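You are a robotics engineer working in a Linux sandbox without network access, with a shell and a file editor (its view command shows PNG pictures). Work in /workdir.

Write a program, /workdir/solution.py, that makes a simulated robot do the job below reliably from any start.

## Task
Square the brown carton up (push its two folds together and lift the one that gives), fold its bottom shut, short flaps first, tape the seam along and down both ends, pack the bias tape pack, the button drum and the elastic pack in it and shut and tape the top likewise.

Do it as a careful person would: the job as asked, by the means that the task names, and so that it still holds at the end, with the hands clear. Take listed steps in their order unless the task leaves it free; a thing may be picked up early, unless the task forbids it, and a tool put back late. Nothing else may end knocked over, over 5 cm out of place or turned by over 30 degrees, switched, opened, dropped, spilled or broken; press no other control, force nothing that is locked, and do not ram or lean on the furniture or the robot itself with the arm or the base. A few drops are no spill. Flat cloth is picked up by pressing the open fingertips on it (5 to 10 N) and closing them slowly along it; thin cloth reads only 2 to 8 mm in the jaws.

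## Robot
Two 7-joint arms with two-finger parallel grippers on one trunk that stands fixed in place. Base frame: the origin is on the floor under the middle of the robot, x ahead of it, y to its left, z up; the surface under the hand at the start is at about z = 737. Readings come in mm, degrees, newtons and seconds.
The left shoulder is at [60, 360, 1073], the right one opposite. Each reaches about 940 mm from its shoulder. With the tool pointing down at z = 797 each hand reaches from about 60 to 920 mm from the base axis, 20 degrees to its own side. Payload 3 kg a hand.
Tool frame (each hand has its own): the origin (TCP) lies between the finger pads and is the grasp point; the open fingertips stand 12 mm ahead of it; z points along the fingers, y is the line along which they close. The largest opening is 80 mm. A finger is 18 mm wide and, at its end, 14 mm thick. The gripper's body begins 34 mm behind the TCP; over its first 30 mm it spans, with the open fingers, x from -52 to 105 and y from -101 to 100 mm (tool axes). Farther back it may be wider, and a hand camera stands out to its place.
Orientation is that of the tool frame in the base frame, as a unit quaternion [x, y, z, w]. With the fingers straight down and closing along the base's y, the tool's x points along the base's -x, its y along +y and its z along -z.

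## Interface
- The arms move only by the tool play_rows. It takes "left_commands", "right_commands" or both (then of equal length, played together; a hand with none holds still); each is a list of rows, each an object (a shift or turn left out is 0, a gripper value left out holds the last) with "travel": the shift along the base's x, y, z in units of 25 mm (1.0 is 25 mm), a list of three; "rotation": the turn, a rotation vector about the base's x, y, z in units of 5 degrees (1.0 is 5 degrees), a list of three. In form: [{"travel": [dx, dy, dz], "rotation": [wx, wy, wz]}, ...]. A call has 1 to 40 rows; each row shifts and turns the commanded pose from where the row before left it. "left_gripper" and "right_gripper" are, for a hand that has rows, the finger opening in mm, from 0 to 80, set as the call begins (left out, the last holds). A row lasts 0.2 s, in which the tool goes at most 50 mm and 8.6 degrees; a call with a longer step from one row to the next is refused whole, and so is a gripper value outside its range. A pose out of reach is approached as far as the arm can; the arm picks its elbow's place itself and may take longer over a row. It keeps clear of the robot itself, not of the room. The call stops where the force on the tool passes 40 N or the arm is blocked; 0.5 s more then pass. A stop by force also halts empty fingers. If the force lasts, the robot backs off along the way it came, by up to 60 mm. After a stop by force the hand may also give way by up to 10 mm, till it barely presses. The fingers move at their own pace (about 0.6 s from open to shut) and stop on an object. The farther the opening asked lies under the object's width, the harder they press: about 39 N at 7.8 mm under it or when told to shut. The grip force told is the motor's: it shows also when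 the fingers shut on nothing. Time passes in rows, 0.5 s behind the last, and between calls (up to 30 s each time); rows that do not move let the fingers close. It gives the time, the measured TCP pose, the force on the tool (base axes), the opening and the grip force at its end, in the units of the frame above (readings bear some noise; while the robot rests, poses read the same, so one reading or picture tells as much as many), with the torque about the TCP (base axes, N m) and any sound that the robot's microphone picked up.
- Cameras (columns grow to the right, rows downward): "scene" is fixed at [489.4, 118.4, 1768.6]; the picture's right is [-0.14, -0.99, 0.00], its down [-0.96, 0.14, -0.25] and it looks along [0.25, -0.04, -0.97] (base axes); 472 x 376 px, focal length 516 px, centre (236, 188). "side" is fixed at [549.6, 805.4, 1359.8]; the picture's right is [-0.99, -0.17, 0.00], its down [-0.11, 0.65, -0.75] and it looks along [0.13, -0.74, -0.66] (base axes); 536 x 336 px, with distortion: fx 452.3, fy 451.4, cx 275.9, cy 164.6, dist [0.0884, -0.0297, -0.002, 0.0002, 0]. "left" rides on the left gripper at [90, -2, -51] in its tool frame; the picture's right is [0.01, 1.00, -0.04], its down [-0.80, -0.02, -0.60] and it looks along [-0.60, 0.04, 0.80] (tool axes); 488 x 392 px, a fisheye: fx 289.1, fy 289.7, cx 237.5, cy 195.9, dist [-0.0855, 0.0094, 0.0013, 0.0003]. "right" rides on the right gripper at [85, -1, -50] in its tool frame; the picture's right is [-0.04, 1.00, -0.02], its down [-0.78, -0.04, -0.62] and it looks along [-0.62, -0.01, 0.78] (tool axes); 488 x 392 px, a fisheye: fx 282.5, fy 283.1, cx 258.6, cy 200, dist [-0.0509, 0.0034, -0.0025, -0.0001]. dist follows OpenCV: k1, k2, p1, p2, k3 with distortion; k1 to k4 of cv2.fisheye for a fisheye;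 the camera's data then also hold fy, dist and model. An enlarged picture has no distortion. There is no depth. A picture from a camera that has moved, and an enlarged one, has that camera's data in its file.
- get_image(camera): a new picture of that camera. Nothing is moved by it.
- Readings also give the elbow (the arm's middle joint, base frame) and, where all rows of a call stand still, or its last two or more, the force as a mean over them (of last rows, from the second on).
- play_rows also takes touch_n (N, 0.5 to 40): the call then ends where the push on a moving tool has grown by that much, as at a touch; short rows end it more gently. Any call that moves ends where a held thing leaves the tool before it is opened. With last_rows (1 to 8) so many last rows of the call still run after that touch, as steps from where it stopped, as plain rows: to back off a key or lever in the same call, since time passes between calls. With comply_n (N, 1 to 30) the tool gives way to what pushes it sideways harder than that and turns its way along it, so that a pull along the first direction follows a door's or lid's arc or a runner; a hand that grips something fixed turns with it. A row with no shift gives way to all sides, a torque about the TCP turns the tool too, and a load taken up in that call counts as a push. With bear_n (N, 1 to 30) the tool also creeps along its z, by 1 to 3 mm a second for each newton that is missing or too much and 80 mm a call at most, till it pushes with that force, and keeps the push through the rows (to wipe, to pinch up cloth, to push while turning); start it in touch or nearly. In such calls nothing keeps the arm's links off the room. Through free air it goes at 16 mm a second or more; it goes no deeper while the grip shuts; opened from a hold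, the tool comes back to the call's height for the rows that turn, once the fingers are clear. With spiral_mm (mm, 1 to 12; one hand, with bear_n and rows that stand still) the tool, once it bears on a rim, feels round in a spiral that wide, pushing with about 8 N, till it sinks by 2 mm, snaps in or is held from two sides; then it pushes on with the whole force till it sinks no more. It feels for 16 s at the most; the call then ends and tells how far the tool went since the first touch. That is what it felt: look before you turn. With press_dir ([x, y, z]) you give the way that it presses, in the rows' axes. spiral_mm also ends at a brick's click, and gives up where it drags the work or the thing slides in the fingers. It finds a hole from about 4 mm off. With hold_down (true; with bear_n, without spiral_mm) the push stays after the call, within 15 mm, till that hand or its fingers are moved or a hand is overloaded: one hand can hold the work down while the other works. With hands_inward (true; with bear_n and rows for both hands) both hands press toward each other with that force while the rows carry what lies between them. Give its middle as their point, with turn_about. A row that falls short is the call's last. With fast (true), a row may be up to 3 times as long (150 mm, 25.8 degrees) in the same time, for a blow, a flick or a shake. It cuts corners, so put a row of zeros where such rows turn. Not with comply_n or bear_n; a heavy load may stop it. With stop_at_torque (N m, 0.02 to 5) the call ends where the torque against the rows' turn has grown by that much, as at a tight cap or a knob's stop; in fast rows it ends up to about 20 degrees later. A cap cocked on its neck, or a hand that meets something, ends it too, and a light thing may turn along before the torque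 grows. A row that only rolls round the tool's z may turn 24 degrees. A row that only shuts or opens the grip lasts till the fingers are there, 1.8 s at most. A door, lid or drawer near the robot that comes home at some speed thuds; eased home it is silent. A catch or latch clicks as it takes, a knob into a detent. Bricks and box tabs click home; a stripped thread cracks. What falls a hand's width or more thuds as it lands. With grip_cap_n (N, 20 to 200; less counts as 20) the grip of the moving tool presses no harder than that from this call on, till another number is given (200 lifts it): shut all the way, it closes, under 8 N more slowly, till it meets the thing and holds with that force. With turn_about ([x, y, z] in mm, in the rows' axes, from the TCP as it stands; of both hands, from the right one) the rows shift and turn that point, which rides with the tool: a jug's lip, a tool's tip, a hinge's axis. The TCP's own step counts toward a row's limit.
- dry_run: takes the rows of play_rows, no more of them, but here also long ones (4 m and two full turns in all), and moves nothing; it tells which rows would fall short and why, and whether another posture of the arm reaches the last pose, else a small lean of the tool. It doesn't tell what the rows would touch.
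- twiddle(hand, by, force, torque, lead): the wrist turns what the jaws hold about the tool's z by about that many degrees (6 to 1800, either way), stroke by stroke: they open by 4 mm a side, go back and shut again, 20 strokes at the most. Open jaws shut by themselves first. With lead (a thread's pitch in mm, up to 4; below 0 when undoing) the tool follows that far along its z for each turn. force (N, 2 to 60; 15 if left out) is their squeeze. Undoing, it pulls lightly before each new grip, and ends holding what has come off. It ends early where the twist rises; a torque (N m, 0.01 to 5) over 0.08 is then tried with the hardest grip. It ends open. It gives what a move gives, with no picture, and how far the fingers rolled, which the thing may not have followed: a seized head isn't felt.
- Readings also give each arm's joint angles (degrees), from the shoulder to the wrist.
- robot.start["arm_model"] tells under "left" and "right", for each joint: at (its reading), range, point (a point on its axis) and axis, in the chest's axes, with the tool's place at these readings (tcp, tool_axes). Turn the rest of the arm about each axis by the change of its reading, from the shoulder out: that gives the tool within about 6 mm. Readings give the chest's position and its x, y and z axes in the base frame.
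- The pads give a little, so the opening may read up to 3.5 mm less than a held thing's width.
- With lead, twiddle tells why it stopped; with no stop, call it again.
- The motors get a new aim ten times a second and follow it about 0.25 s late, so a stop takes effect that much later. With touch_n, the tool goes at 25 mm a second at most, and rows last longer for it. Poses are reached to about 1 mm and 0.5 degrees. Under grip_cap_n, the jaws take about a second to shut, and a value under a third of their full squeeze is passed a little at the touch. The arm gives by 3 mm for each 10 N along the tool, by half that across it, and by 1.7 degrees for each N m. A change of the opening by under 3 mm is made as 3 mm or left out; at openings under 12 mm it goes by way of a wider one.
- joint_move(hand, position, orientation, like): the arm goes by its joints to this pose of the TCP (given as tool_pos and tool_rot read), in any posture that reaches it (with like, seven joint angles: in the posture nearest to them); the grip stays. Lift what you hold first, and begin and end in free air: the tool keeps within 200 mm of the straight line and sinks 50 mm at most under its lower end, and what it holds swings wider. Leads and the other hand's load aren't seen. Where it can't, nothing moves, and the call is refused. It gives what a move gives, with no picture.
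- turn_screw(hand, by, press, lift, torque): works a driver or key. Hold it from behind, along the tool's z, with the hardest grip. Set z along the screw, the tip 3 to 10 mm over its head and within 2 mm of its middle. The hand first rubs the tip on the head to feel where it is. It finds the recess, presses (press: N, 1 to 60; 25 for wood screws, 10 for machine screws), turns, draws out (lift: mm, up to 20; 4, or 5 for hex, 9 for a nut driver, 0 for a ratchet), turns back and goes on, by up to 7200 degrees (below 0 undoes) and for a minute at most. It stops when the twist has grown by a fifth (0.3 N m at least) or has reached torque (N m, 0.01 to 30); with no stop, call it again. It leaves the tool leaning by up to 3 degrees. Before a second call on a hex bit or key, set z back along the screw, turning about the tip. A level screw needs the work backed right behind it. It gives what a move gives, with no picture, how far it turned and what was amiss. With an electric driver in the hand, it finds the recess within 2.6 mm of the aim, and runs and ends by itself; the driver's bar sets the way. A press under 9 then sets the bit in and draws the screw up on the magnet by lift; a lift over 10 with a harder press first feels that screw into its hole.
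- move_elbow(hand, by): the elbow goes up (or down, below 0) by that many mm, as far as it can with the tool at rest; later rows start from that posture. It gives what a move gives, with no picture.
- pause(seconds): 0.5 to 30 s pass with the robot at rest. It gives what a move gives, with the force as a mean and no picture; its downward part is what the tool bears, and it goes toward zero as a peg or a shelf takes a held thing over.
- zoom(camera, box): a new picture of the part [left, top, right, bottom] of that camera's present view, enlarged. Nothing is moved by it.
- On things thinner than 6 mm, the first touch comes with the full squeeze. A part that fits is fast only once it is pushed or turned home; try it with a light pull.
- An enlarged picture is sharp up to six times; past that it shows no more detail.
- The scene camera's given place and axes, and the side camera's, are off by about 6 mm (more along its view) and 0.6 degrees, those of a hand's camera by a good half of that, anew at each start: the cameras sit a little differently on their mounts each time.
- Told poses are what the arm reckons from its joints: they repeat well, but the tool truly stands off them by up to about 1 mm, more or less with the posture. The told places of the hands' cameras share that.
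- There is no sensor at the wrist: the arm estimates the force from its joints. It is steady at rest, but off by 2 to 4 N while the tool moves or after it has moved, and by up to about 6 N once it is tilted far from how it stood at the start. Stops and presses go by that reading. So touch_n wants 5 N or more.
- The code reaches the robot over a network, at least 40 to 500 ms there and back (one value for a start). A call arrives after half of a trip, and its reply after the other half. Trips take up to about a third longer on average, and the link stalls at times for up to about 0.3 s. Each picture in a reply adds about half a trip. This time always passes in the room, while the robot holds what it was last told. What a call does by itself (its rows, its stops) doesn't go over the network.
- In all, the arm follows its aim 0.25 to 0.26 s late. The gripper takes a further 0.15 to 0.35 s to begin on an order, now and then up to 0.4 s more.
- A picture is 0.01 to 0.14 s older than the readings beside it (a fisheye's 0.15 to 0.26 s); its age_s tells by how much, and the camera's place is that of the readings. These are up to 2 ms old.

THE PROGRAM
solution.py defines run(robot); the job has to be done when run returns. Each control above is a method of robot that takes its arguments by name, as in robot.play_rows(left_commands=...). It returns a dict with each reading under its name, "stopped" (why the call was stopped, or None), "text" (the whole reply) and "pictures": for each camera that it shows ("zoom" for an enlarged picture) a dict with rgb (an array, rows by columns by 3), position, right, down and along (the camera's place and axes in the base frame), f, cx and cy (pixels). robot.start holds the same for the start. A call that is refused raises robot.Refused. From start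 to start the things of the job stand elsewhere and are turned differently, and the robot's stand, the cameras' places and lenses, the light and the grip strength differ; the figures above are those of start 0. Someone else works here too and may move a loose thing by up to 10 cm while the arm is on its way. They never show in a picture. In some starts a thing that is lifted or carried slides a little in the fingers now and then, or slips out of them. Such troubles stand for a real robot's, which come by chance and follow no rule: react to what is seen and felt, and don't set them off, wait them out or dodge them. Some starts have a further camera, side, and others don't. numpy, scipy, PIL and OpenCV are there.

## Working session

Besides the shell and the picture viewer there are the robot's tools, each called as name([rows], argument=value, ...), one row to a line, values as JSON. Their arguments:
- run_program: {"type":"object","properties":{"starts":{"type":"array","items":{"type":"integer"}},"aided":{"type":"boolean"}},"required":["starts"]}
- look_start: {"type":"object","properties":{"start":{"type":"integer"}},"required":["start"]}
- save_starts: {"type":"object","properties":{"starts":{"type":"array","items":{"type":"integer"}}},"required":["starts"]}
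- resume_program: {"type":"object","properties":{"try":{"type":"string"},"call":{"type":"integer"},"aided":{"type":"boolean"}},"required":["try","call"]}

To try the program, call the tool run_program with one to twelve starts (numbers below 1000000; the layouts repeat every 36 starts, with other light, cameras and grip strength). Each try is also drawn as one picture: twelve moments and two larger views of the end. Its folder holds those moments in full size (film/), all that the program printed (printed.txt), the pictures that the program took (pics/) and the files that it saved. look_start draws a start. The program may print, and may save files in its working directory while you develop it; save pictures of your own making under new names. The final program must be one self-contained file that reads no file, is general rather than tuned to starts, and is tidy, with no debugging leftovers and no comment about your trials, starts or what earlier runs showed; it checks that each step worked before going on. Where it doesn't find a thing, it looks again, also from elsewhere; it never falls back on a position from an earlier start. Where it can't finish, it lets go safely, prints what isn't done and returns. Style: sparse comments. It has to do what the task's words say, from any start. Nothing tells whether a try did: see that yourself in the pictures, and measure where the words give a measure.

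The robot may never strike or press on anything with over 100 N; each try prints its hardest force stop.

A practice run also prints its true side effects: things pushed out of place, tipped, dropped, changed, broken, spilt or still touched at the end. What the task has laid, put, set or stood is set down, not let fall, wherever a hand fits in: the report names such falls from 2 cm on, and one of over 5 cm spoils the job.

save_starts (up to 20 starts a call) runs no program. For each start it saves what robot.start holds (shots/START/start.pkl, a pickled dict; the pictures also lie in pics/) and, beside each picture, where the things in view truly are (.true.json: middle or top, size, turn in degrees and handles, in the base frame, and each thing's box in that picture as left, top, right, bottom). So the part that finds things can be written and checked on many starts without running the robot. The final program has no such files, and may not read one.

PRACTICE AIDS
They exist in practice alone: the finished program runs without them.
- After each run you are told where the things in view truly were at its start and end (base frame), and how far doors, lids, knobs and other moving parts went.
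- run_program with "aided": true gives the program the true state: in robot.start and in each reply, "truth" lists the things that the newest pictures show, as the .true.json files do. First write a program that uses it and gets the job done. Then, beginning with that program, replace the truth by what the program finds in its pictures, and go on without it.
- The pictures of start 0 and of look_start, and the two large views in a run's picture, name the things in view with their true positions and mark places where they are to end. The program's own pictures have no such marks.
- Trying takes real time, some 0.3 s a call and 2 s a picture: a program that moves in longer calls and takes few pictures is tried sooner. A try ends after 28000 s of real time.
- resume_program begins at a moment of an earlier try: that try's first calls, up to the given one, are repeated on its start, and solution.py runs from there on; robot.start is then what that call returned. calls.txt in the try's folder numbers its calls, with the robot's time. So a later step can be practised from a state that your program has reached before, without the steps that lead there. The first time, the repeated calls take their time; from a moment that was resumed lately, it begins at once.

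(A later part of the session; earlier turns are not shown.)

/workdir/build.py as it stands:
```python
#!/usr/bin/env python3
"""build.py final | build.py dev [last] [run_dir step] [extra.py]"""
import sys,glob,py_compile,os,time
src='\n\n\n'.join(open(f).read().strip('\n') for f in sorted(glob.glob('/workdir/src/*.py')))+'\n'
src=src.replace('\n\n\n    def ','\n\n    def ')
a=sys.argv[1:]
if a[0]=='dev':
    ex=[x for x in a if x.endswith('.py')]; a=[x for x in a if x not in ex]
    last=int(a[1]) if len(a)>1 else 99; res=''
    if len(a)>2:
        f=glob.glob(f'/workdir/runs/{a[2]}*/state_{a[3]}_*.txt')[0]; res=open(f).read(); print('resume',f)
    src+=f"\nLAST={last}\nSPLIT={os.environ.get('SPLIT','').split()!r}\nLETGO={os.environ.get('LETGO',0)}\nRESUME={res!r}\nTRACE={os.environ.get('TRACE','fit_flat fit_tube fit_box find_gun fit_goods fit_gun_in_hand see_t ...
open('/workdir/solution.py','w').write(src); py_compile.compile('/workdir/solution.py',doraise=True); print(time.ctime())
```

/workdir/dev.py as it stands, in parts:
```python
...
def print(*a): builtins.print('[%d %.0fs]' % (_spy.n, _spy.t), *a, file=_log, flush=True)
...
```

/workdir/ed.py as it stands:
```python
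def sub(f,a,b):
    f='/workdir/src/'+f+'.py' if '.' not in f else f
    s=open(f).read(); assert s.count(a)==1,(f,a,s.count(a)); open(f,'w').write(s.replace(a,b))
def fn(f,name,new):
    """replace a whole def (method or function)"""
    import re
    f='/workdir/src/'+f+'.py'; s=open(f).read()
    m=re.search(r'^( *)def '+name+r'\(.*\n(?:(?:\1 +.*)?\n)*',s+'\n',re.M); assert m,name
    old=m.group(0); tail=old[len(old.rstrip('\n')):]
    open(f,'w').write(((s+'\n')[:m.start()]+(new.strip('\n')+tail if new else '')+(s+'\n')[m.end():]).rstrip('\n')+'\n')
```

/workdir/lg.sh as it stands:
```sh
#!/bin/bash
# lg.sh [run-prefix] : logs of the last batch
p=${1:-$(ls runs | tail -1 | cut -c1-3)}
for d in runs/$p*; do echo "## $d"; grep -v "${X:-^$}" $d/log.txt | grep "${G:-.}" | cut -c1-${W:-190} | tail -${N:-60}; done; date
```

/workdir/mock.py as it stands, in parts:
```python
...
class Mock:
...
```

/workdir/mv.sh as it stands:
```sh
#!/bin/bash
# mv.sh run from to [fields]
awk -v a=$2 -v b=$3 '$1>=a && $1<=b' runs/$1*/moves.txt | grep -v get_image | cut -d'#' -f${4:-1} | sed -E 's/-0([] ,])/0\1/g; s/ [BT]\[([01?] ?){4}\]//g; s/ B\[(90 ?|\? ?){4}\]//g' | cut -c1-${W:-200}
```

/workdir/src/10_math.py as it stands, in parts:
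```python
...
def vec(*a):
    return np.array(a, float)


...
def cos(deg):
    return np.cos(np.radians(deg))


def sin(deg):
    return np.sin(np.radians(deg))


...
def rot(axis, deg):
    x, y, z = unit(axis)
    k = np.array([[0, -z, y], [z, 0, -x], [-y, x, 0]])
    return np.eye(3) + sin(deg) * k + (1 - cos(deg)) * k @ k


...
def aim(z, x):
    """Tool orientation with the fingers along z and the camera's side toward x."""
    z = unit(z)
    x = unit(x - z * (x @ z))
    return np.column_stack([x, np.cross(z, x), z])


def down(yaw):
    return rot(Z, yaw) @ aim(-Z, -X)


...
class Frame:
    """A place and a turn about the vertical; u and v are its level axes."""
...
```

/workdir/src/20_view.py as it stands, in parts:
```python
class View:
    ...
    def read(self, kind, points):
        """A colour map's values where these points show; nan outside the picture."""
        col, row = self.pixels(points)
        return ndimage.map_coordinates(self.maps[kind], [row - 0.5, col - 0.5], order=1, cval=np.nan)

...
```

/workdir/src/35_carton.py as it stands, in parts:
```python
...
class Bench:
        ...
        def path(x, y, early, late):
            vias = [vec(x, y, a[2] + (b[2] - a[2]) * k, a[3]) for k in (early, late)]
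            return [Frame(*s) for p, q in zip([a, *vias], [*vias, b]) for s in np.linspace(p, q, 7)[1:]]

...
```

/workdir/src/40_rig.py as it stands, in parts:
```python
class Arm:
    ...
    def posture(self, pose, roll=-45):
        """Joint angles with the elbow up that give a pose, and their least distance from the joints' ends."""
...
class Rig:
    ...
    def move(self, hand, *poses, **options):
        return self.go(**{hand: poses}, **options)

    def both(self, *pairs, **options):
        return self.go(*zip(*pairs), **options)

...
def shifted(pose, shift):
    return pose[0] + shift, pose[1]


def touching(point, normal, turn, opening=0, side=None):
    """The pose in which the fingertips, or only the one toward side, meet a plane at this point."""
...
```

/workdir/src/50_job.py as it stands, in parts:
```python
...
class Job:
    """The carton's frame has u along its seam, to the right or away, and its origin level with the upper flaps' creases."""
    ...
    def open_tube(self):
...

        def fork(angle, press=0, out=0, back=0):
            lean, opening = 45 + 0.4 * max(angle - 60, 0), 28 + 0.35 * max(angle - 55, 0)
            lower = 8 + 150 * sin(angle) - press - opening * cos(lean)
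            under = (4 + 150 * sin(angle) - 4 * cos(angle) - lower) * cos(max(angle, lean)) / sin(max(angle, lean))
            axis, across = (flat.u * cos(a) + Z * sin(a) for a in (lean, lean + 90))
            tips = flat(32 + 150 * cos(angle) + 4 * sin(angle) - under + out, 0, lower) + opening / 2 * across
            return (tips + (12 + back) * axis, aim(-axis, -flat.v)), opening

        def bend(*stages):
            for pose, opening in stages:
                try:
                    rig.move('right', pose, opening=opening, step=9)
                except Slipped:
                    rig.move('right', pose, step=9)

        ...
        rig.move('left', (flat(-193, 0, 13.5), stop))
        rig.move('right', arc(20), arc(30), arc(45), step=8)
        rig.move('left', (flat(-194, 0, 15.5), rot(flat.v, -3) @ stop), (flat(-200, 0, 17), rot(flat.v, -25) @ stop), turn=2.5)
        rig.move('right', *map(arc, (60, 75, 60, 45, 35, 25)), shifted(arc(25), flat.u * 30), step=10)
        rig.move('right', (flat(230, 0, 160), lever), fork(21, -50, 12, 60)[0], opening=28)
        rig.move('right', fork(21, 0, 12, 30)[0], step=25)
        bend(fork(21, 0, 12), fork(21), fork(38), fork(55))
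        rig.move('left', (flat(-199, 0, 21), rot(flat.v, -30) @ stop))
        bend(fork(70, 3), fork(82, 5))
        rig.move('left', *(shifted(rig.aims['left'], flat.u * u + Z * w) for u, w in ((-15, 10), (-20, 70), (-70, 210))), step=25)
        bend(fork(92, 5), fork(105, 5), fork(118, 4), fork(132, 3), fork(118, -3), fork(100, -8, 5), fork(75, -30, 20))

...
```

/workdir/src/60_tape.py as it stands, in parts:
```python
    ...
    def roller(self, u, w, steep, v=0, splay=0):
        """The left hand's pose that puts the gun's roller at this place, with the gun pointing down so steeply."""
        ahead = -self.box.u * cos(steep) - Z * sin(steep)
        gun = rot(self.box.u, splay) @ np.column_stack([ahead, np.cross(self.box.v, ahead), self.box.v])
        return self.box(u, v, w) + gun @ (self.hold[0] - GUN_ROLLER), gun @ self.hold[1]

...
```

View /workdir/m.png

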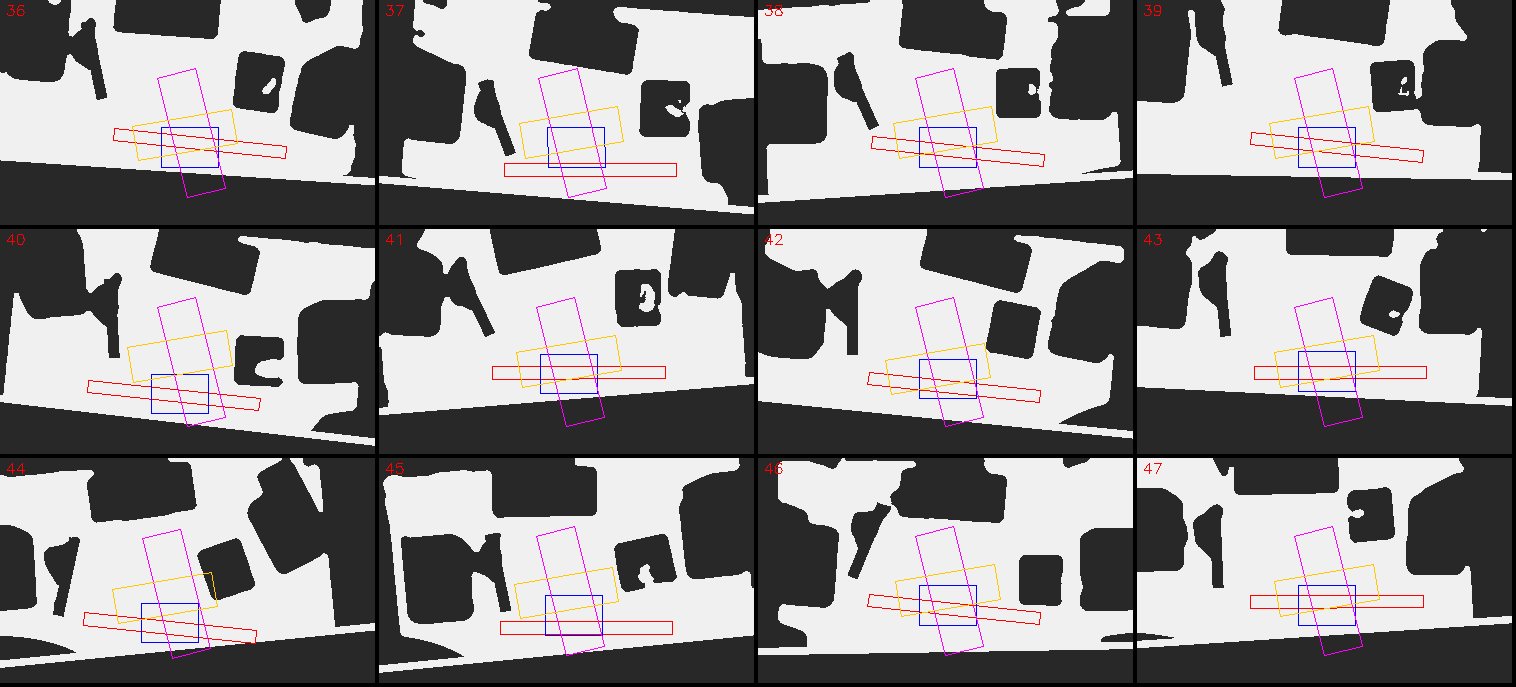

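```bash
cd /workdir && cat > k8.py <<'E'
from mock import *
j=Job(Mock()); A=j.rig.arms['left']
for T in ((550,100),(540,160)):
 for L in (17,8,0,-8):
  j.hold=vec(12,0,33),rot(Y,-L)@down(0)
  for yaw in (6,14):
    o=''
    for rim,st in ((173,12),(99.5,12)):
      j.box=Frame(*T,yaw,740+rim)
      r=[A.posture(j.roller(*p),60) for p in ((-145,-38,92),(-150,40,88),(-107,19,94),(0,19,94),(105,19,90),(135,-20,40))]
      qs=np.array([x[0] for x in r]); o+=' | j4 %3.0f j6 %3.0f j5 %3.0f j7 %3.0f;'%(qs[:,3].max(),qs[:,5].min(),qs[:,4].max(),qs[-1,6])
      for x in (550,500,460,400):
        j.box=Frame(x,T[1]-(T[0]-x)*np.tan(np.radians(yaw)),yaw,740+rim); q,m=A.posture(j.roller(130,-20,st),60); o+=' %3.0f/%.0f'%(q[6]%360,q[3])
    print(T,L,yaw,o)
E
python3 k8.py
```

```text
(550, 100) 17 6  | j4 165 j6  57 j5 102 j7 114; 153/20 137/57 131/74 123/92 | j4 164 j6  58 j5 108 j7 110; 148/20 135/50 127/69 119/88
(550, 100) 17 14  | j4 163 j6  42 j5 117 j7 110; 141/50 131/73 126/86 120/101 | j4 164 j6  47 j5 124 j7 105; 140/39 128/68 122/82 115/98
(550, 100) 8 6  | j4 166 j6  65 j5 107 j7 109; 142/46 131/71 126/84 119/100 | j4 164 j6  68 j5 110 j7 104; 144/27 128/65 122/79 115/96
(550, 100) 8 14  | j4 166 j6  51 j5 122 j7 104; 134/65 126/83 122/94 116/108 | j4 165 j6  58 j5 126 j7  99; 131/59 122/78 117/90 110/104
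(550, 100) 0 6  | j4 166 j6  73 j5 110 j7 104; 135/61 127/80 122/91 116/106 | j4 165 j6  78 j5 110 j7  99; 132/54 123/75 118/87 111/102
(550, 100) 0 14  | j4 167 j6  60 j5 125 j7  99; 128/75 122/90 118/100 112/113 | j4 166 j6  69 j5 126 j7  94; 125/69 118/86 113/96 106/109
(550, 100) -8 6  | j4 166 j6  81 j5 112 j7  99; 129/71 122/87 118/97 112/111 | j4 165 j6  83 j5 112 j7  94; 126/65 118/82 113/93 107/107
(550, 100) -8 14  | j4 168 j6  70 j5 127 j7  94; 123/82 117/96 113/105 108/118 | j4 167 j6  80 j5 127 j7  89; 119/77 113/91 108/101 102/114
(540, 160) 17 6  | j4 170 j6  66 j5  91 j7 112; 152/20 137/56 130/73 123/92 | j4 169 j6  67 j5  97 j7 107; 148/20 135/49 126/68 118/88
(540, 160) 17 14  | j4 171 j6  52 j5 105 j7 109; 142/46 131/72 126/85 120/101 | j4 170 j6  54 j5 113 j7 103; 143/31 128/66 122/81 115/97
(540, 160) 8 6  | j4 170 j6  76 j5  95 j7 107; 159/6 131/71 126/84 119/100 | j4 169 j6  76 j5  98 j7 102; 146/23 128/65 122/79 114/96
(540, 160) 8 14  | j4 172 j6  60 j5 111 j7 104; 134/64 127/82 122/93 116/108 | j4 171 j6  65 j5 115 j7  98; 132/57 123/77 117/89 111/104
(540, 160) 0 6  | j4 170 j6  82 j5  98 j7 103; 135/61 127/80 122/92 116/106 | j4 169 j6  85 j5  98 j7  98; 132/54 123/75 118/87 111/102
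(540, 160) 0 14  | j4 173 j6  68 j5 114 j7  99; 129/74 123/90 118/100 113/114 | j4 172 j6  75 j5 114 j7  94; 126/69 118/85 113/96 107/110
(540, 160) -8 6  | j4 170 j6  86 j5 102 j7  99; 129/72 123/88 118/98 113/112 | j4 169 j6  87 j5 101 j7  94; 126/66 119/83 114/94 107/108
(540, 160) -8 14  | j4 173 j6  77 j5 115 j7  95; 124/82 118/96 114/105 109/118 | j4 172 j6  84 j5 115 j7  89; 121/77 114/91 109/101 103/114
```

```bash
cd /workdir && ./build.py dev
```

```text
Mon Jan  4 12:52:49 2027
```

run_program(starts=[37,43], aided=true)

```text
start 37: the program ran to its end; ended at 364 s after 199 calls; force stops 0; side effects: none; picture: runs/066_start37/film.png
truly, at the start (base frame, mm): brown carton middle [611.0, 144.0, 749.0], turned -97.0 degrees; bias tape pack middle [610.0, -323.0, 774.0], turned -122.0 degrees; brown carton inside top [567.0, 149.0, 825.0], turned -97.0 degrees; button drum middle [553.0, -251.0, 775.0], turned 112.0 degrees; elastic pack middle [667.0, -256.0, 773.0], turned 54.0 degrees; red tape gun middle [578.0, 400.0, 776.0], turned 20.0 degrees; brown carton left wall middle [615.0, 178.0, 755.0], turned to 2.0 degrees (shut 90.0, open 0.0); brown carton left bottom flap middle [531.0, 188.0, 755.0], turned to 0.0 degrees (shut 90.0, open 0.0); brown carton left top flap middle [700.0, 169.0, 755.0], turned to 0.0 degrees (shut 90.0, open 0.0); brown carton front bottom flap middle [523.0, 154.0, 749.0], turned to 0.0 degrees (shut 90.0, open 0.0); brown carton front top flap middle [700.0, 133.0, 749.0], turned to 0.0 degrees (shut 90.0, open 0.0); order board middle [614.0, -286.0, 753.0], turned -92.0 degrees; brown carton back wall middle [594.0, -5.0, 758.0], turned to 178.0 degrees (shut 90.0, open 0.0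); brown carton back bottom flap middle [506.0, 5.0, 758.0], turned to 0.0 degrees (shut 90.0, open 0.0); carton leaflet middle [874.0, 40.0, 880.0], turned -100.0 degrees; small yellow t-shirt middle [473.0, -529.0, 797.0], its own corners (two of the hem, then the upper outer ends) [[484.0, -608.0, 767.0], [470.0, -536.0, 767.0], [568.0, -473.0, 767.0], [401.0, -590.0, 767.0]], the middle of its top edge [490.0, -444.0, 771.0], 20% lying open
truly, at the end (base frame, mm): brown carton middle [388.0, 50.0, 749.0], turned -96.0 degrees; bias tape pack middle [610.0, -323.0, 774.0], turned -122.0 degrees; brown carton inside top [344.0, 55.0, 825.0], turned -96.0 degrees; button drum middle [553.0, -251.0, 775.0], turned 112.0 degrees; elastic pack middle [667.0, -256.0, 773.0], turned 54.0 degrees; brown carton right wall middle [370.0, -134.0, 752.0], turned to 2.3 degrees (shut 90.0, open 0.0); brown carton back wall middle [373.0, -99.0, 759.0], turned to 177.7 degrees (shut 90.0, open 0.0); brown carton right top flap middle [455.0, -142.0, 752.0], turned to -0.0 degrees (shut 90.0, open 0.0); brown carton back top flap middle [462.0, -107.0, 759.0], turned to 0.1 degrees (shut 90.0, open 0.0); brown carton right bottom flap middle [285.0, -125.0, 752.0], turned to -0.0 degrees (shut 90.0, open 0.0); brown carton back bottom flap middle [285.0, -90.0, 759.0], turned to 0.1 degrees (shut 90.0, open 0.0); brown carton left wall middle [392.0, 85.0, 756.0], turned to 2.3 degrees (shut 90.0, open 0.0); brown carton left bottom flap middle [307.0, 94.0, 756.0], turned to 0.0 degrees (shut 90.0, open 0.0); brown carton left top flap middle [476.0, 77.0, 756.0], turned to 0.0 degrees (shut 90.0, open 0.0); brown carton front bottom flap middle [300.0, 59.0, 749.0], turned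 to 0.2 degrees (shut 90.0, open 0.0); brown carton front top flap middle [477.0, 42.0, 749.0], turned to 0.2 degrees (shut 90.0, open 0.0)
truly, parts that move: brown carton left wall turns from 90 (shut) to 0 (open) degrees: 2 at the start, 2 to 81.9 on the way, 2.3 at the end; brown carton left bottom flap turns from 90 (shut) to 0 (open) degrees: 0 at the start, 0 to 0 on the way, 0 at the end; brown carton left top flap turns from 90 (shut) to 0 (open) degrees: 0 at the start, 0 to 0 on the way, 0 at the end; brown carton front bottom flap turns from 90 (shut) to 0 (open) degrees: 0 at the start, 0 to 0.3 on the way, 0.2 at the end; brown carton front top flap turns from 90 (shut) to 0 (open) degrees: 0 at the start, 0 to 0.3 on the way, 0.2 at the end; brown carton back wall turns from 90 (shut) to 0 (open) degrees: 178 at the start, 98.1 to 178 on the way, 177.7 at the end; brown carton back bottom flap turns from 90 (shut) to 0 (open) degrees: 0 at the start, 0 to 0.1 on the way, 0.1 at the end; brown carton right wall turns from 90 (shut) to 0 (open) degrees: 2 at the start, 2 to 81.9 on the way, 2.3 at the end

start 43: the program ran to its end; ended at 159 s after 111 calls; force stops 0; side effects: none; picture: runs/066_start43/film.png
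truly, at the start (base frame, mm): brown carton middle [715.0, 242.0, 738.0], turned -105.0 degrees; bias tape pack middle [730.0, -165.0, 763.0], turned 12.0 degrees; brown carton inside top [672.0, 253.0, 815.0], turned -105.0 degrees; button drum middle [716.0, -83.0, 763.0], turned -112.0 degrees; elastic pack middle [792.0, -106.0, 762.0], turned 138.0 degrees; brown carton left bottom flap middle [642.0, 297.0, 745.0], turned to 0.0 degrees (shut 90.0, open 0.0); brown carton front bottom flap middle [629.0, 264.0, 738.0], turned to 0.0 degrees (shut 90.0, open 0.0); brown carton back bottom flap middle [591.0, 120.0, 747.0], turned to 0.0 degrees (shut 90.0, open 0.0); order board middle [747.0, -138.0, 742.0], turned -112.0 degrees; brown carton left wall middle [724.0, 276.0, 745.0], turned to 2.0 degrees (shut 90.0, open 0.0); brown carton right bottom flap middle [586.0, 85.0, 741.0], turned to -0.0 degrees (shut 90.0, open 0.0); brown carton back wall middle [677.0, 97.0, 747.0], turned to 178.0 degrees (shut 90.0, open 0.0); small yellow t-shirt middle [775.0, -384.0, 789.0], its own corners (two of the hem, then the upper outer ends) [[777.0, -463.0, 759.0], [770.0, -391.0, 759.0], [874.0, -338.0, 759.0], [696.0, -437.0, 759.0]], the middle of its top edge [800.0, -301.0, 763.0], 21% lying open; brown carton right wall middle [668.0, 63.0, 741.0], turned to 2.0 degrees (shut 90.0, open 0.0); brown carton left top flap middle [806.0, 254.0, 745.0], turned to 0.0 degrees (shut 90.0, open 0.0)
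truly, at the end (base frame, mm): brown carton middle [493.0, 287.0, 738.0], turned -90.0 degrees; bias tape pack middle [730.0, -165.0, 763.0], turned 12.0 degrees; brown carton inside top [448.0, 287.0, 815.0], turned -90.0 degrees; button drum middle [716.0, -83.0, 763.0], turned -112.0 degrees; elastic pack middle [792.0, -106.0, 762.0], turned 138.0 degrees
truly, parts that move: brown carton left bottom flap turns from 90 (shut) to 0 (open) degrees: 0 at the start, 0 to 0 on the way, 0 at the end; brown carton front bottom flap turns from 90 (shut) to 0 (open) degrees: 0 at the start, 0 to 0 on the way, 0 at the end; brown carton back bottom flap turns from 90 (shut) to 0 (open) degrees: 0 at the start, 0 to 0 on the way, 0 at the end; brown carton left wall turns from 90 (shut) to 0 (open) degrees: 2 at the start, 2 to 82.5 on the way, 27.8 at the end; brown carton right bottom flap turns from 90 (shut) to 0 (open) degrees: -0 at the start, -0 to -0 on the way, -0 at the end; brown carton back wall turns from 90 (shut) to 0 (open) degrees: 178 at the start, 97.5 to 178 on the way, 152.2 at the end; brown carton right wall turns from 90 (shut) to 0 (open) degrees: 2 at the start, 2 to 82.5 on the way, 27.8 at the end; brown carton left top flap turns from 90 (shut) to 0 (open) degrees: 0 at the start, 0 to 0 on the way, 0 at the end
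```

```bash
cd /workdir && X='fit_flat\|find_gun' ./lg.sh
```

```text
## runs/066_start37
[10 6s] done 0 find the carton and the tape gun W? B[? ? ? ?] T[? ? ? ?] flat 602,70,749 y-97 t0 (380.0,-45.0,-96.0,746.4) (470.0,70.0,-90.0,746.4) (550.0,90.0,14.0,746.4)
[24 31s] done 1 slide the carton into reach W2 B[0 -0 0 0] T[0 -0 0 0] flat 385,-43,749 y-95 t0 
[56 96s]    fit_tube (399.2,65.0,264.2,747.0) 27.53 ~ W27 B[0 -0 0 0] T[0 -0 0 0] flat 397,68,749 y-96 t0
[60 99s]    fit_tube (397.6,66.3,263.5,747.0) 27.74 ~ W27 B[0 -0 0 0] T[0 -0 ? 0] flat 397,68,749 y-96 t0
[70 119s]    fit_tube (383.1,-26.4,265.2,747.6) 2.51 ~ W2 B[0 -0 0 0] T[0 -0 0 0] flat 381,-28,749 y-95 t0
[89 162s] >> open_tube stopped in row 3 (right hand): the held thing left the tool
[89 162s] Squaring stopped: stopped in row 3 (right hand): the held thing left the tool; the commanded pose is now the measured one
[96 174s]    fit_tube (382.2,21.0,266.0,746.9) 28.14 ~ W27 B[0 -0 0 0] T[0 -0 0 0] flat 384,23,749 y-95 t0
[100 177s]    fit_tube (382.2,21.7,265.9,746.9) 28.12 ~ W27 B[0 -0 0 0] T[0 -0 ? 0] flat 384,23,749 y-95 t0
[110 196s]    fit_tube (387.4,-27.8,263.6,747.5) 2.33 ~ W2 B[0 -0 0 0] T[0 -0 0 0] flat 386,-28,749 y-97 t0
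[129 238s] >> open_tube stopped in row 3 (right hand): the held thing left the tool
[129 238s] Squaring stopped: stopped in row 3 (right hand): the held thing left the tool; the commanded pose is now the measured one
[136 251s]    fit_tube (391.5,15.5,263.3,747.1) 27.32 ~ W26 B[0 -0 0 0] T[0 -0 0 0] flat 391,18,749 y-96 t0
[140 254s]    fit_tube (388.0,17.3,264.6,747.1) 27.37 ~ W26 B[0 -0 0 0] T[0 -0 ? 0] flat 391,18,749 y-96 t0
[150 274s]    fit_tube (386.5,-30.2,262.7,747.7) 2.43 ~ W2 B[0 -0 0 0] T[0 -0 0 0] flat 386,-30,749 y-97 t0
[182 340s]    fit_tube (399.1,74.5,262.3,747.3) 28.79 ~ W28 B[0 -0 0 0] T[0 -0 0 0] flat 399,78,749 y-97 t0
[186 343s]    fit_tube (399.5,75.8,262.3,747.3) 28.89 ~ W28 B[0 -0 0 0] T[0 -0 ? 0] flat 399,78,749 y-97 t0
[196 363s]    fit_tube (382.0,-25.0,264.0,747.7) 3.03 ~ W2 B[0 -0 0 0] T[0 -0 0 0] flat 380,-25,749 y-96 t0
[196 363s] FAILED 2 square the carton up Failed('the carton does not stay open') W2 B[0 -0 0 0] T[0 -0 0 0] flat 380,-25,749 y-96 t0 square:704
## runs/066_start43
[10 8s] done 0 find the carton and the tape gun W? B[? ? ? ?] T[? ? ? ?] flat 696,170,738 y-105 t0 (485.0,60.0,-90.0,740.4) (490.0,100.0,-90.0,740.4) (550.0,100.0,14.0,740.4)
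[24 36s] done 1 slide the carton into reach W2 B[0 -0 0 0] T[0 -0 0 0] flat 493,63,738 y-89 t0 
[56 99s]    fit_tube None 0 ~ W28 B[0 -0 0 0] T[0 -0 0 0] flat 493,212,738 y-90 t0
[108 156s] FAILED 2 square the carton up Failed('the flat carton is not in sight') W? B[? ? ? ?] T[? ? ? ?] flat 493,212,738 y-90 t0 see_flat:646 < slide:656 < square:701
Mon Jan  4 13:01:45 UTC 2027
```

```bash
cd /workdir && ./mv.sh 066_start43 33 52 1 | cut -c1-150 | sed 's/B\[.*T\[[^]]*\]//'; sed -n '/    def open_tube/,/    def see_box/p' runs/052_start37/solution.py | tail -32; for s in 37 39 48 49; do grep "done 2" runs/052_start$s/log.txt | cut -c1-120; done; ./mv.sh 052_start39 33 52 1 | cut -c1-150 | sed 's/B\[.*T\[[^]]*\]//'
```

```text
33 open_tube L 491,264,754 F1,2,0 w40 R 492,-146,811 F1,1,0 w40 W23 flat 492,65,741 y-90 t1  
34 open_tube L 491,264,754 F1,1,0 w40 R 492,-201,889 F-1,2,1 w28 W23 flat 493,64,738 y-89 t0  
35 open_tube L 491,264,754 F0,1,0 w40 R 491,-129,818 F0,-1,2 w28 W23 flat 493,64,738 y-89 t0  
36 open_tube L 491,264,754 F0,1,0 w40 R 492,-108,797 F0,0,1 w28 W21 flat 493,65,738 y-89 t0  
37 open_tube L 491,264,754 F0,1,0 w40 R 492,-96,797 F-1,-1,1 w28 W21 flat 493,67,738 y-89 t0  
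38 open_tube L 491,264,755 F1,2,2 w40 R 491,-75,835 F0,-1,0 w28 W37 flat 492,69,739 y-90 t0  
39 open_tube L 491,265,755 F0,6,4 w40 R 492,-48,867 F0,-5,1 w29 W50 flat 494,69,742 y-89 t2  
40 open_tube L 490,263,758 F1,2,0 w40 R 491,-48,867 F0,-3,1 w29 W50 flat 493,69,742 y-90 t2  
41 open_tube L 491,266,759 F1,8,1 w40 R 492,-14,882 F0,-6,3 w37 W66 flat 494,68,740 y-89 t1  
42 open_tube L 491,265,758 F1,6,-1 w40 R 492,17,890 F0,-4,6 w40 W82 flat 495,64,738 y-89 t0  
43 open_tube L 490,332,968 F1,0,0 w40 R 492,18,887 F2,1,1 w37 W46 flat 493,131,749 y-90 t6  
44 open_tube L 490,332,968 F0,0,0 w40 R 492,43,888 F1,0,1 w41 W46 flat 493,155,749 y-90 t6  
45 open_tube L 490,332,968 F0,0,0 w40 R 493,75,884 F0,2,0 w46 W46 flat 494,191,746 y-90 t4  
46 open_tube L 490,332,968 F0,-1,0 w40 R 492,106,874 F1,0,0 w50 W28 flat 493,212,738 y-90 t0  
47 open_tube L 490,332,968 F1,-1,0 w40 R 492,136,857 F1,1,2 w54 W28 flat 493,212,738 y-90 t0  
48 open_tube L 490,332,968 F1,-1,0 w40 R 492,111,882 F1,2,0 w50 W28 flat 493,212,738 y-90 t0  
49 open_tube L 490,332,968 F1,-1,0 w40 R 492,60,901 F-1,3,0 w43 W28 flat 493,212,738 y-90 t0  
50 open_tube L 490,332,968 F1,0,0 w40 R 492,-29,918 F0,4,-2 w35 W28 flat 493,212,738 y-90 t0  
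51 lift_hands L 490,332,997 F1,1,-2 w40 R 492,-29,996 F-2,1,0 w35 W28 flat 493,212,738 y-90 t0  
52 watch L 491,354,1016 F-1,0,0 w40 R 492,-29,997 F0,2,0 w35 W28 flat 493,212,738 y-90 t0  
            lean = 45 + 0.45 * max(angle - 60, 0)
            lower = 8 + 150 * sin(angle) - press - 28 * cos(lean)
            under = (4 + 150 * sin(angle) - 4 * cos(angle) - lower) * cos(max(angle, lean)) / sin(max(angle, lean))
            axis, across = (flat.u * cos(a) + Z * sin(a) for a in (lean, lean + 90))
            return flat(32 + 150 * cos(angle) + 4 * sin(angle) - under + out, 0, lower) + 14 * across + (12 + back) * axis, aim(-axis, -flat.v)

        rig.both(((flat(-207, 0, 13.5), stop), (flat(207, 0, 14), lever)), step=5)
        rig.both(((flat(-197, 0, 13.5), stop), (flat(197, 0, 14), lever)), ((flat(-186, 0, 13.5), stop), (flat(186, 0, 17.5), lever)), step=3)
        if (rig.force('right') - rig.force('left')) @ flat.u < 18:
            raise Failed('the folds are not between the fingers')
        rig.move('right', *((flat(184 - w * w / 300, 0, 17.5 + w), lever) for w in (4, 12, 20, 30, 40)), step=3)
        rig.move('left', (flat(-193, 0, 13.5), stop))
        rig.move('right', arc(20), arc(30), arc(45), step=8)
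        rig.move('left', (flat(-194, 0, 15.5), rot(flat.v, -3) @ stop), (flat(-200, 0, 17), rot(flat.v, -25) @ stop), turn=2.5)
        rig.move('right', *map(arc, (60, 75, 60, 45, 35, 25)), shifted(arc(25), flat.u * 30), step=10)
        rig.move('right', (flat(230, 0, 160), lever), fork(21, -50, 12, 60), opening=28)
        rig.move('right', fork(21, 0, 12, 30), step=25)
        self.insist('right', fork(21, 0, 12), fork(21), fork(38), fork(55))
        rig.move('left', (flat(-199, 0, 21), rot(flat.v, -30) @ stop))
        self.insist('right', fork(70, 3), fork(82, 5))
        rig.move('left', *(shifted(rig.aims['left'], flat.u * u + Z * w) for u, w in ((-15, 10), (-20, 70), (-70, 210))), step=25)
        self.insist('right', fork(92, 5), fork(105, 5), fork(118, 4), fork(132, 3), fork(118, -3), fork(100, -8, 5), fork(75, -30, 20))

    def insist(self, hand, *poses):
        """Go on where a fold slipping from between the fingertips ends a move."""
        for pose in poses:
            try:
                self.rig.move(hand, pose, step=9)
            except Slipped:
                self.rig.move(hand, pose, step=9)

    def see_box(self, guess, lane):
[57 99s] done 2 square the carton up W72 B[0 -0 0 0] T[0 -0 ? 0] flat 387,-31,749 y-95 t0 
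[57 97s] done 2 square the carton up W72 B[0 -0 0 0] T[0 -0 0 0] flat 482,64,745 y-94 t0 
[79 178s] done 2 square the carton up W77 B[0 -0 0 0] T[0 -0 0 0] 
[57 108s] done 2 square the carton up W74 B[0 -0 0 0] T[0 -0 0 0] 
33 open_tube L 491,252,760 F-3,1,-1 w40 R 464,-157,816 F1,2,-1 w40 W23 flat 482,54,747 y-94 t1  
34 open_tube L 491,252,760 F-3,1,0 w40 R 460,-211,895 F2,1,1 w28 W23 flat 482,53,745 y-94 t0  
35 open_tube L 491,252,760 F-3,0,2 w40 R 465,-139,824 F0,-1,3 w28 W23 flat 482,53,745 y-94 t0  
36 open_tube L 491,252,760 F-3,1,2 w40 R 466,-118,803 F1,0,2 w28 W21 flat 482,54,745 y-94 t0  
37 open_tube L 491,252,760 F-3,1,2 w40 R 467,-107,803 F1,-1,0 w28 W21 flat 482,54,745 y-94 t0  
38 open_tube L 491,252,761 F-3,2,2 w40 R 468,-85,841 F2,-1,0 w28 W36 flat 482,57,746 y-94 t1  
39 open_tube L 491,254,761 F-3,5,4 w40 R 471,-58,873 F1,-5,0 w30 W50 flat 482,56,748 y-94 t2  
40 open_tube L 491,251,765 F-3,3,2 w40 R 471,-58,873 F1,-5,0 w29 W50 flat 482,57,748 y-94 t2  
41 open_tube L 492,254,766 F-2,10,4 w40 R 474,-28,891 F1,-7,4 w33 W65 flat 483,57,748 y-94 t2  
42 open_tube L 492,255,765 F-2,3,-1 w40 R 476,2,901 F1,-2,4 w27 W83 flat 482,54,745 y-94 t0 stopped in row 4 (right hand): the held thing left the too
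43 open_tube L 492,255,765 F-2,3,-1 w40 R 476,2,901 F0,-2,14 w27 W83 flat 482,54,745 y-94 t0  
44 open_tube L 497,324,975 F-3,0,0 w40 R 476,2,901 F1,-2,13 w27 W83 flat 482,54,745 y-94 t0  
45 open_tube L 497,324,975 F-3,0,0 w40 R 478,28,903 F0,-2,11 w28 W92 flat 482,54,745 y-94 t0  
46 open_tube L 497,324,975 F-3,0,0 w40 R 480,60,900 F0,1,10 w28 W105 flat 482,54,745 y-94 t0  
47 open_tube L 497,324,975 F-3,0,0 w40 R 482,93,889 F2,-1,7 w27 W118 flat 482,54,745 y-94 t0  
48 open_tube L 497,324,975 F-3,0,0 w40 R 483,122,869 F0,1,5 w27 W133 flat 481,52,745 y-94 t0  
49 open_tube L 498,325,975 F-2,0,0 w40 R 481,94,893 F0,-1,0 w27 W116 flat 482,61,745 y-94 t0  
50 open_tube L 498,325,975 F-2,-1,0 w40 R 478,44,910 F1,1,-1 w27 W95 flat 482,64,745 y-94 t0  
51 open_tube L 498,325,975 F-2,0,0 w40 R 472,-44,926 F1,1,0 w27 W72 flat 482,64,745 y-94 t0  
52 lift_hands L 497,324,1003 F-2,0,2 w40 R 471,-44,1003 F0,2,1 w27 W72 flat 482,64,745 y-94 t0  
```

```bash
cd /workdir && cat > /tmp/e.py <<'E'
import sys; sys.path.insert(0,'/workdir')
from ed import *
sub('50_job','bend(fork(70, 3), fork(82, 5))','bend(fork(70, 3), fork(84, 11))')
sub('50_job','bend(fork(92, 5), fork(105, 5), fork(118, 4), fork(132, 3),','bend(fork(94, 11), fork(105, 10), fork(118, 8), fork(132, 5),')
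E
python3 /tmp/e.py; ./build.py dev 3 066_start43 2
```

```text
resume /workdir/runs/066_start43/state_2_24.txt
Mon Jan  4 13:02:06 2027
```

resume_program(try="066_start43", call=24, aided=true)

```text
start 43: the program ran to its end; ended at 153 s after 58 calls; force stops 1, the hardest at 40 N; side effects: none; picture: runs/067_start43/film.png
truly, at the start (base frame, mm): brown carton middle [715.0, 242.0, 738.0], turned -105.0 degrees; bias tape pack middle [730.0, -165.0, 763.0], turned 12.0 degrees; brown carton inside top [672.0, 253.0, 815.0], turned -105.0 degrees; button drum middle [716.0, -83.0, 763.0], turned -112.0 degrees; elastic pack middle [792.0, -106.0, 762.0], turned 138.0 degrees; brown carton left bottom flap middle [642.0, 297.0, 745.0], turned to 0.0 degrees (shut 90.0, open 0.0); brown carton front bottom flap middle [629.0, 264.0, 738.0], turned to 0.0 degrees (shut 90.0, open 0.0); brown carton back bottom flap middle [591.0, 120.0, 747.0], turned to 0.0 degrees (shut 90.0, open 0.0); order board middle [747.0, -138.0, 742.0], turned -112.0 degrees; brown carton left wall middle [724.0, 276.0, 745.0], turned to 2.0 degrees (shut 90.0, open 0.0); brown carton right bottom flap middle [586.0, 85.0, 741.0], turned to -0.0 degrees (shut 90.0, open 0.0); brown carton back wall middle [677.0, 97.0, 747.0], turned to 178.0 degrees (shut 90.0, open 0.0); small yellow t-shirt middle [775.0, -384.0, 789.0], its own corners (two of the hem, then the upper outer ends) [[777.0, -463.0, 759.0], [770.0, -391.0, 759.0], [874.0, -338.0, 759.0], [696.0, -437.0, 759.0]], the middle of its top edge [800.0, -301.0, 763.0], 21% lying open; brown carton right wall middle [668.0, 63.0, 741.0], turned to 2.0 degrees (shut 90.0, open 0.0); brown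 carton left top flap middle [806.0, 254.0, 745.0], turned to 0.0 degrees (shut 90.0, open 0.0)
truly, at the end (base frame, mm): brown carton middle [492.0, 160.0, 738.0], turned -90.0 degrees; bias tape pack middle [730.0, -165.0, 763.0], turned 12.0 degrees; brown carton inside top [448.0, 160.0, 815.0], turned -90.0 degrees; button drum middle [716.0, -83.0, 763.0], turned -112.0 degrees; elastic pack middle [792.0, -106.0, 762.0], turned 138.0 degrees; brown carton left wall middle [493.0, 255.0, 814.0], turned to 77.4 degrees (shut 90.0, open 0.0); brown carton right wall middle [491.0, 32.0, 813.0], turned to 77.4 degrees (shut 90.0, open 0.0); brown carton left bottom flap middle [408.0, 256.0, 814.0], turned to -0.0 degrees (shut 90.0, open 0.0); brown carton left top flap middle [578.0, 255.0, 814.0], turned to -0.0 degrees (shut 90.0, open 0.0); brown carton right top flap middle [576.0, 31.0, 813.0], turned to -0.1 degrees (shut 90.0, open 0.0); brown carton right bottom flap middle [407.0, 32.0, 813.0], turned to -0.0 degrees (shut 90.0, open 0.0); brown carton back wall middle [492.0, 127.0, 888.0], turned to 102.6 degrees (shut 90.0, open 0.0); brown carton back top flap middle [581.0, 127.0, 888.0], turned to 0.1 degrees (shut 90.0, open 0.0); brown carton back bottom flap middle [403.0, 128.0, 888.0], turned to 0.1 degrees (shut 90.0, open 0.0); brown carton front bottom flap middle [403.0, 160.0, 738.0], turned to 0.2 degrees (shut 90.0, open 0.0); brown carton front top flap middle [581.0, 159.0, 738.0], turned to 0.0 degrees (shut 90.0, open 0.0)
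truly, parts that move: brown carton left bottom flap turns from 90 (shut) to 0 (open) degrees: 0 at the start, 0 to 0 on the way, -0 at the end; brown carton front bottom flap turns from 90 (shut) to 0 (open) degrees: 0 at the start, 0 to 0.3 on the way, 0.2 at the end; brown carton back bottom flap turns from 90 (shut) to 0 (open) degrees: 0 at the start, 0 to 0.1 on the way, 0.1 at the end; brown carton left wall turns from 90 (shut) to 0 (open) degrees: 2 at the start, 2 to 134.1 on the way, 77.4 at the end; brown carton right bottom flap turns from 90 (shut) to 0 (open) degrees: -0 at the start, -0 to -0 on the way, -0 at the end; brown carton back wall turns from 90 (shut) to 0 (open) degrees: 178 at the start, 45.9 to 178 on the way, 102.6 at the end; brown carton right wall turns from 90 (shut) to 0 (open) degrees: 2 at the start, 2 to 134.1 on the way, 77.4 at the end; brown carton left top flap turns from 90 (shut) to 0 (open) degrees: 0 at the start, 0 to 0 on the way, -0 at the end
```

```bash
cd /workdir && ./mv.sh 067_start43 38 52 1 | cut -c1-150 | sed 's/B\[.*T\[[^]]*\]//'; N=4 ./lg.sh
```

```text
38 open_tube L 490,264,754 F0,2,1 w40 R 492,-75,835 F-1,-1,-1 w28 W37 flat 493,68,739 y-89 t0  
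39 open_tube L 491,265,755 F0,4,3 w40 R 492,-48,866 F0,-3,-1 w29 W51 flat 493,67,741 y-89 t2  
40 open_tube L 491,262,758 F1,2,-2 w40 R 492,-48,866 F0,-2,1 w29 W52 flat 493,67,741 y-90 t1  
41 open_tube L 491,265,759 F0,6,0 w40 R 492,-14,881 F-1,-4,2 w36 W67 flat 493,67,739 y-90 t1  
42 open_tube L 491,266,759 F0,8,-1 w40 R 492,21,886 F-3,-10,13 w48 W82 flat 494,65,738 y-89 t0  
43 open_tube L 491,268,760 F0,6,1 w40 R 494,20,889 F2,-3,7 w41 W82 flat 495,67,738 y-90 t0 stopped in row 2 (right hand): the force on the tool passed
44 square L 490,266,760 F0,2,0 w40 R 492,-49,896 F1,3,0 w38 W46 flat 494,72,750 y-90 t6  
45 lift_hands L 490,266,997 F1,1,-2 w40 R 493,-49,994 F0,1,0 w38 W29 flat 494,72,738 y-90 t0  
46 watch L 491,353,1016 F1,-2,1 w40 R 493,-49,994 F2,1,1 w38 W29 flat 494,72,738 y-90 t0  
47 watch L 491,354,1017 F0,-1,1 w40 R 491,-106,1017 F0,3,0 w38 W29 flat 494,72,738 y-90 t0  
51 open_tube L 493,278,767 F0,-1,0 w40 R 492,-137,767 F0,1,1 w38 W27 flat 494,73,738 y-90 t0  
52 feel L 493,277,749 F-1,1,2 w40 R 492,-137,767 F0,1,1 w38 W27 flat 494,73,738 y-90 t0 stopped in row 12 (left hand): touch 
## runs/067_start43
[50 88s]    fit_tube (491.9,70.4,269.8,736.7) 28.29 ~ W29 B[0 -0 0 0] T[0 -0 0 0] flat 494,72,738 y-90 t0
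[82 153s]    fit_tube (489.2,83.8,269.2,736.7) 76.16 ~ W77 B[-0 -0 0 0] T[-0 -0 0 0] flat 492,85,738 y-90 t0
[82 153s] done 2 square the carton up W77 B[-0 -0 0 0] T[-0 -0 0 0] flat 492,85,738 y-90 t0 
[82 153s] END real 154 s
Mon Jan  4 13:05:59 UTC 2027
```

```bash
cd /workdir && cat > /tmp/e.py <<'E'
import sys,re; sys.path.insert(0,'/workdir')
from ed import *
f='/workdir/src/50_job.py'; s=open(f).read()
a=s.index("        def fork(angle"); b=s.index("        rig.both(((flat(-207, 0, 13.5), stop)")
s=s[:a]+'''        def hook(angle, press=-6, out=0):
            lean = np.interp(angle, (84, 104), (15, 2))
            turn = aim(-flat.u * sin(lean) - Z * cos(lean), -flat.v)
            return touching(flat(150 * cos(angle) - 40 + out, 0, 8 + 150 * sin(angle) - press), Z, turn, 80, -flat.u)

'''+s[b:]
a=s.index("        rig.move('right', (flat(230, 0, 160), lever)"); b=s.index("    def see_box")
s=s[:a]+'''        rig.move('right', (flat(215, 0, 125), lever), hook(22, -45, 14), opening=80)
        rig.move('right', hook(22, out=14), *map(hook, (22, 38, 55)), step=9)
        rig.move('left', (flat(-199, 0, 21), rot(flat.v, -30) @ stop))
        rig.move('right', hook(70, -2), hook(84, 6), step=9)
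        rig.move('left', *(shifted(rig.aims['left'], flat.u * u + Z * w) for u, w in ((-15, 10), (-20, 70), (-110, 210))), step=25)
        rig.move('right', *(hook(angle, 6) for angle in (94, 104, 118, 133, 118, 104, 86)), hook(76, -8, 5), hook(74, -40, 15), step=9)

'''+s[b:]
open(f,'w').write(s)
E
python3 /tmp/e.py; SPLIT=open_tube ./build.py dev 3 066_start43 2
```

```text
resume /workdir/runs/066_start43/state_2_24.txt
Mon Jan  4 13:06:42 2027
```

resume_program(try="066_start43", call=24, aided=true)

```text
start 43: the program ran to its end; ended at 329 s after 195 calls; force stops 1, the hardest at 40 N; side effects: none; picture: runs/068_start43/film.png
truly, at the start (base frame, mm): brown carton middle [715.0, 242.0, 738.0], turned -105.0 degrees; bias tape pack middle [730.0, -165.0, 763.0], turned 12.0 degrees; brown carton inside top [672.0, 253.0, 815.0], turned -105.0 degrees; button drum middle [716.0, -83.0, 763.0], turned -112.0 degrees; elastic pack middle [792.0, -106.0, 762.0], turned 138.0 degrees; brown carton left bottom flap middle [642.0, 297.0, 745.0], turned to 0.0 degrees (shut 90.0, open 0.0); brown carton front bottom flap middle [629.0, 264.0, 738.0], turned to 0.0 degrees (shut 90.0, open 0.0); brown carton back bottom flap middle [591.0, 120.0, 747.0], turned to 0.0 degrees (shut 90.0, open 0.0); order board middle [747.0, -138.0, 742.0], turned -112.0 degrees; brown carton left wall middle [724.0, 276.0, 745.0], turned to 2.0 degrees (shut 90.0, open 0.0); brown carton right bottom flap middle [586.0, 85.0, 741.0], turned to -0.0 degrees (shut 90.0, open 0.0); brown carton back wall middle [677.0, 97.0, 747.0], turned to 178.0 degrees (shut 90.0, open 0.0); small yellow t-shirt middle [775.0, -384.0, 789.0], its own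 corners (two of the hem, then the upper outer ends) [[777.0, -463.0, 759.0], [770.0, -391.0, 759.0], [874.0, -338.0, 759.0], [696.0, -437.0, 759.0]], the middle of its top edge [800.0, -301.0, 763.0], 21% lying open; brown carton right wall middle [668.0, 63.0, 741.0], turned to 2.0 degrees (shut 90.0, open 0.0); brown carton left top flap middle [806.0, 254.0, 745.0], turned to 0.0 degrees (shut 90.0, open 0.0)
truly, at the end (base frame, mm): brown carton middle [493.0, 166.0, 738.0], turned -89.0 degrees; bias tape pack middle [730.0, -165.0, 763.0], turned 12.0 degrees; brown carton inside top [448.0, 166.0, 815.0], turned -89.0 degrees; button drum middle [716.0, -83.0, 763.0], turned -112.0 degrees; elastic pack middle [792.0, -106.0, 762.0], turned 138.0 degrees; brown carton back wall middle [495.0, 33.0, 811.0], turned to 152.5 degrees (shut 90.0, open 0.0); brown carton back bottom flap middle [406.0, 32.0, 811.0], turned to 0.0 degrees (shut 90.0, open 0.0); brown carton right wall middle [496.0, -11.0, 773.0], turned to 27.6 degrees (shut 90.0, open 0.0); brown carton back top flap middle [584.0, 35.0, 811.0], turned to 0.0 degrees (shut 90.0, open 0.0); brown carton right bottom flap middle [411.0, -12.0, 773.0], turned to -0.0 degrees (shut 90.0, open 0.0); brown carton right top flap middle [580.0, -10.0, 773.0], turned to -0.0 degrees (shut 90.0, open 0.0); brown carton left wall middle [492.0, 211.0, 777.0], turned to 27.6 degrees (shut 90.0, open 0.0); brown carton left top flap middle [577.0, 212.0, 777.0], turned to 0.0 degrees (shut 90.0, open 0.0); brown carton left bottom flap middle [407.0, 210.0, 777.0], turned to 0.0 degrees (shut 90.0, open 0.0); brown carton front top flap middle [582.0, 168.0, 738.0], turned to -0.0 degrees (shut 90.0, open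 0.0); brown carton front bottom flap middle [404.0, 165.0, 738.0], turned to 0.0 degrees (shut 90.0, open 0.0)
truly, parts that move: brown carton left bottom flap turns from 90 (shut) to 0 (open) degrees: 0 at the start, 0 to 0 on the way, 0 at the end; brown carton front bottom flap turns from 90 (shut) to 0 (open) degrees: 0 at the start, 0 to 0 on the way, 0 at the end; brown carton back bottom flap turns from 90 (shut) to 0 (open) degrees: 0 at the start, 0 to 0 on the way, 0 at the end; brown carton left wall turns from 90 (shut) to 0 (open) degrees: 2 at the start, 2 to 77.6 on the way, 27.6 at the end; brown carton right bottom flap turns from 90 (shut) to 0 (open) degrees: -0 at the start, -0 to -0 on the way, -0 at the end; brown carton back wall turns from 90 (shut) to 0 (open) degrees: 178 at the start, 102.4 to 178 on the way, 152.5 at the end; brown carton right wall turns from 90 (shut) to 0 (open) degrees: 2 at the start, 2 to 77.6 on the way, 27.6 at the end; brown carton left top flap turns from 90 (shut) to 0 (open) degrees: 0 at the start, 0 to 0 on the way, 0 at the end
```

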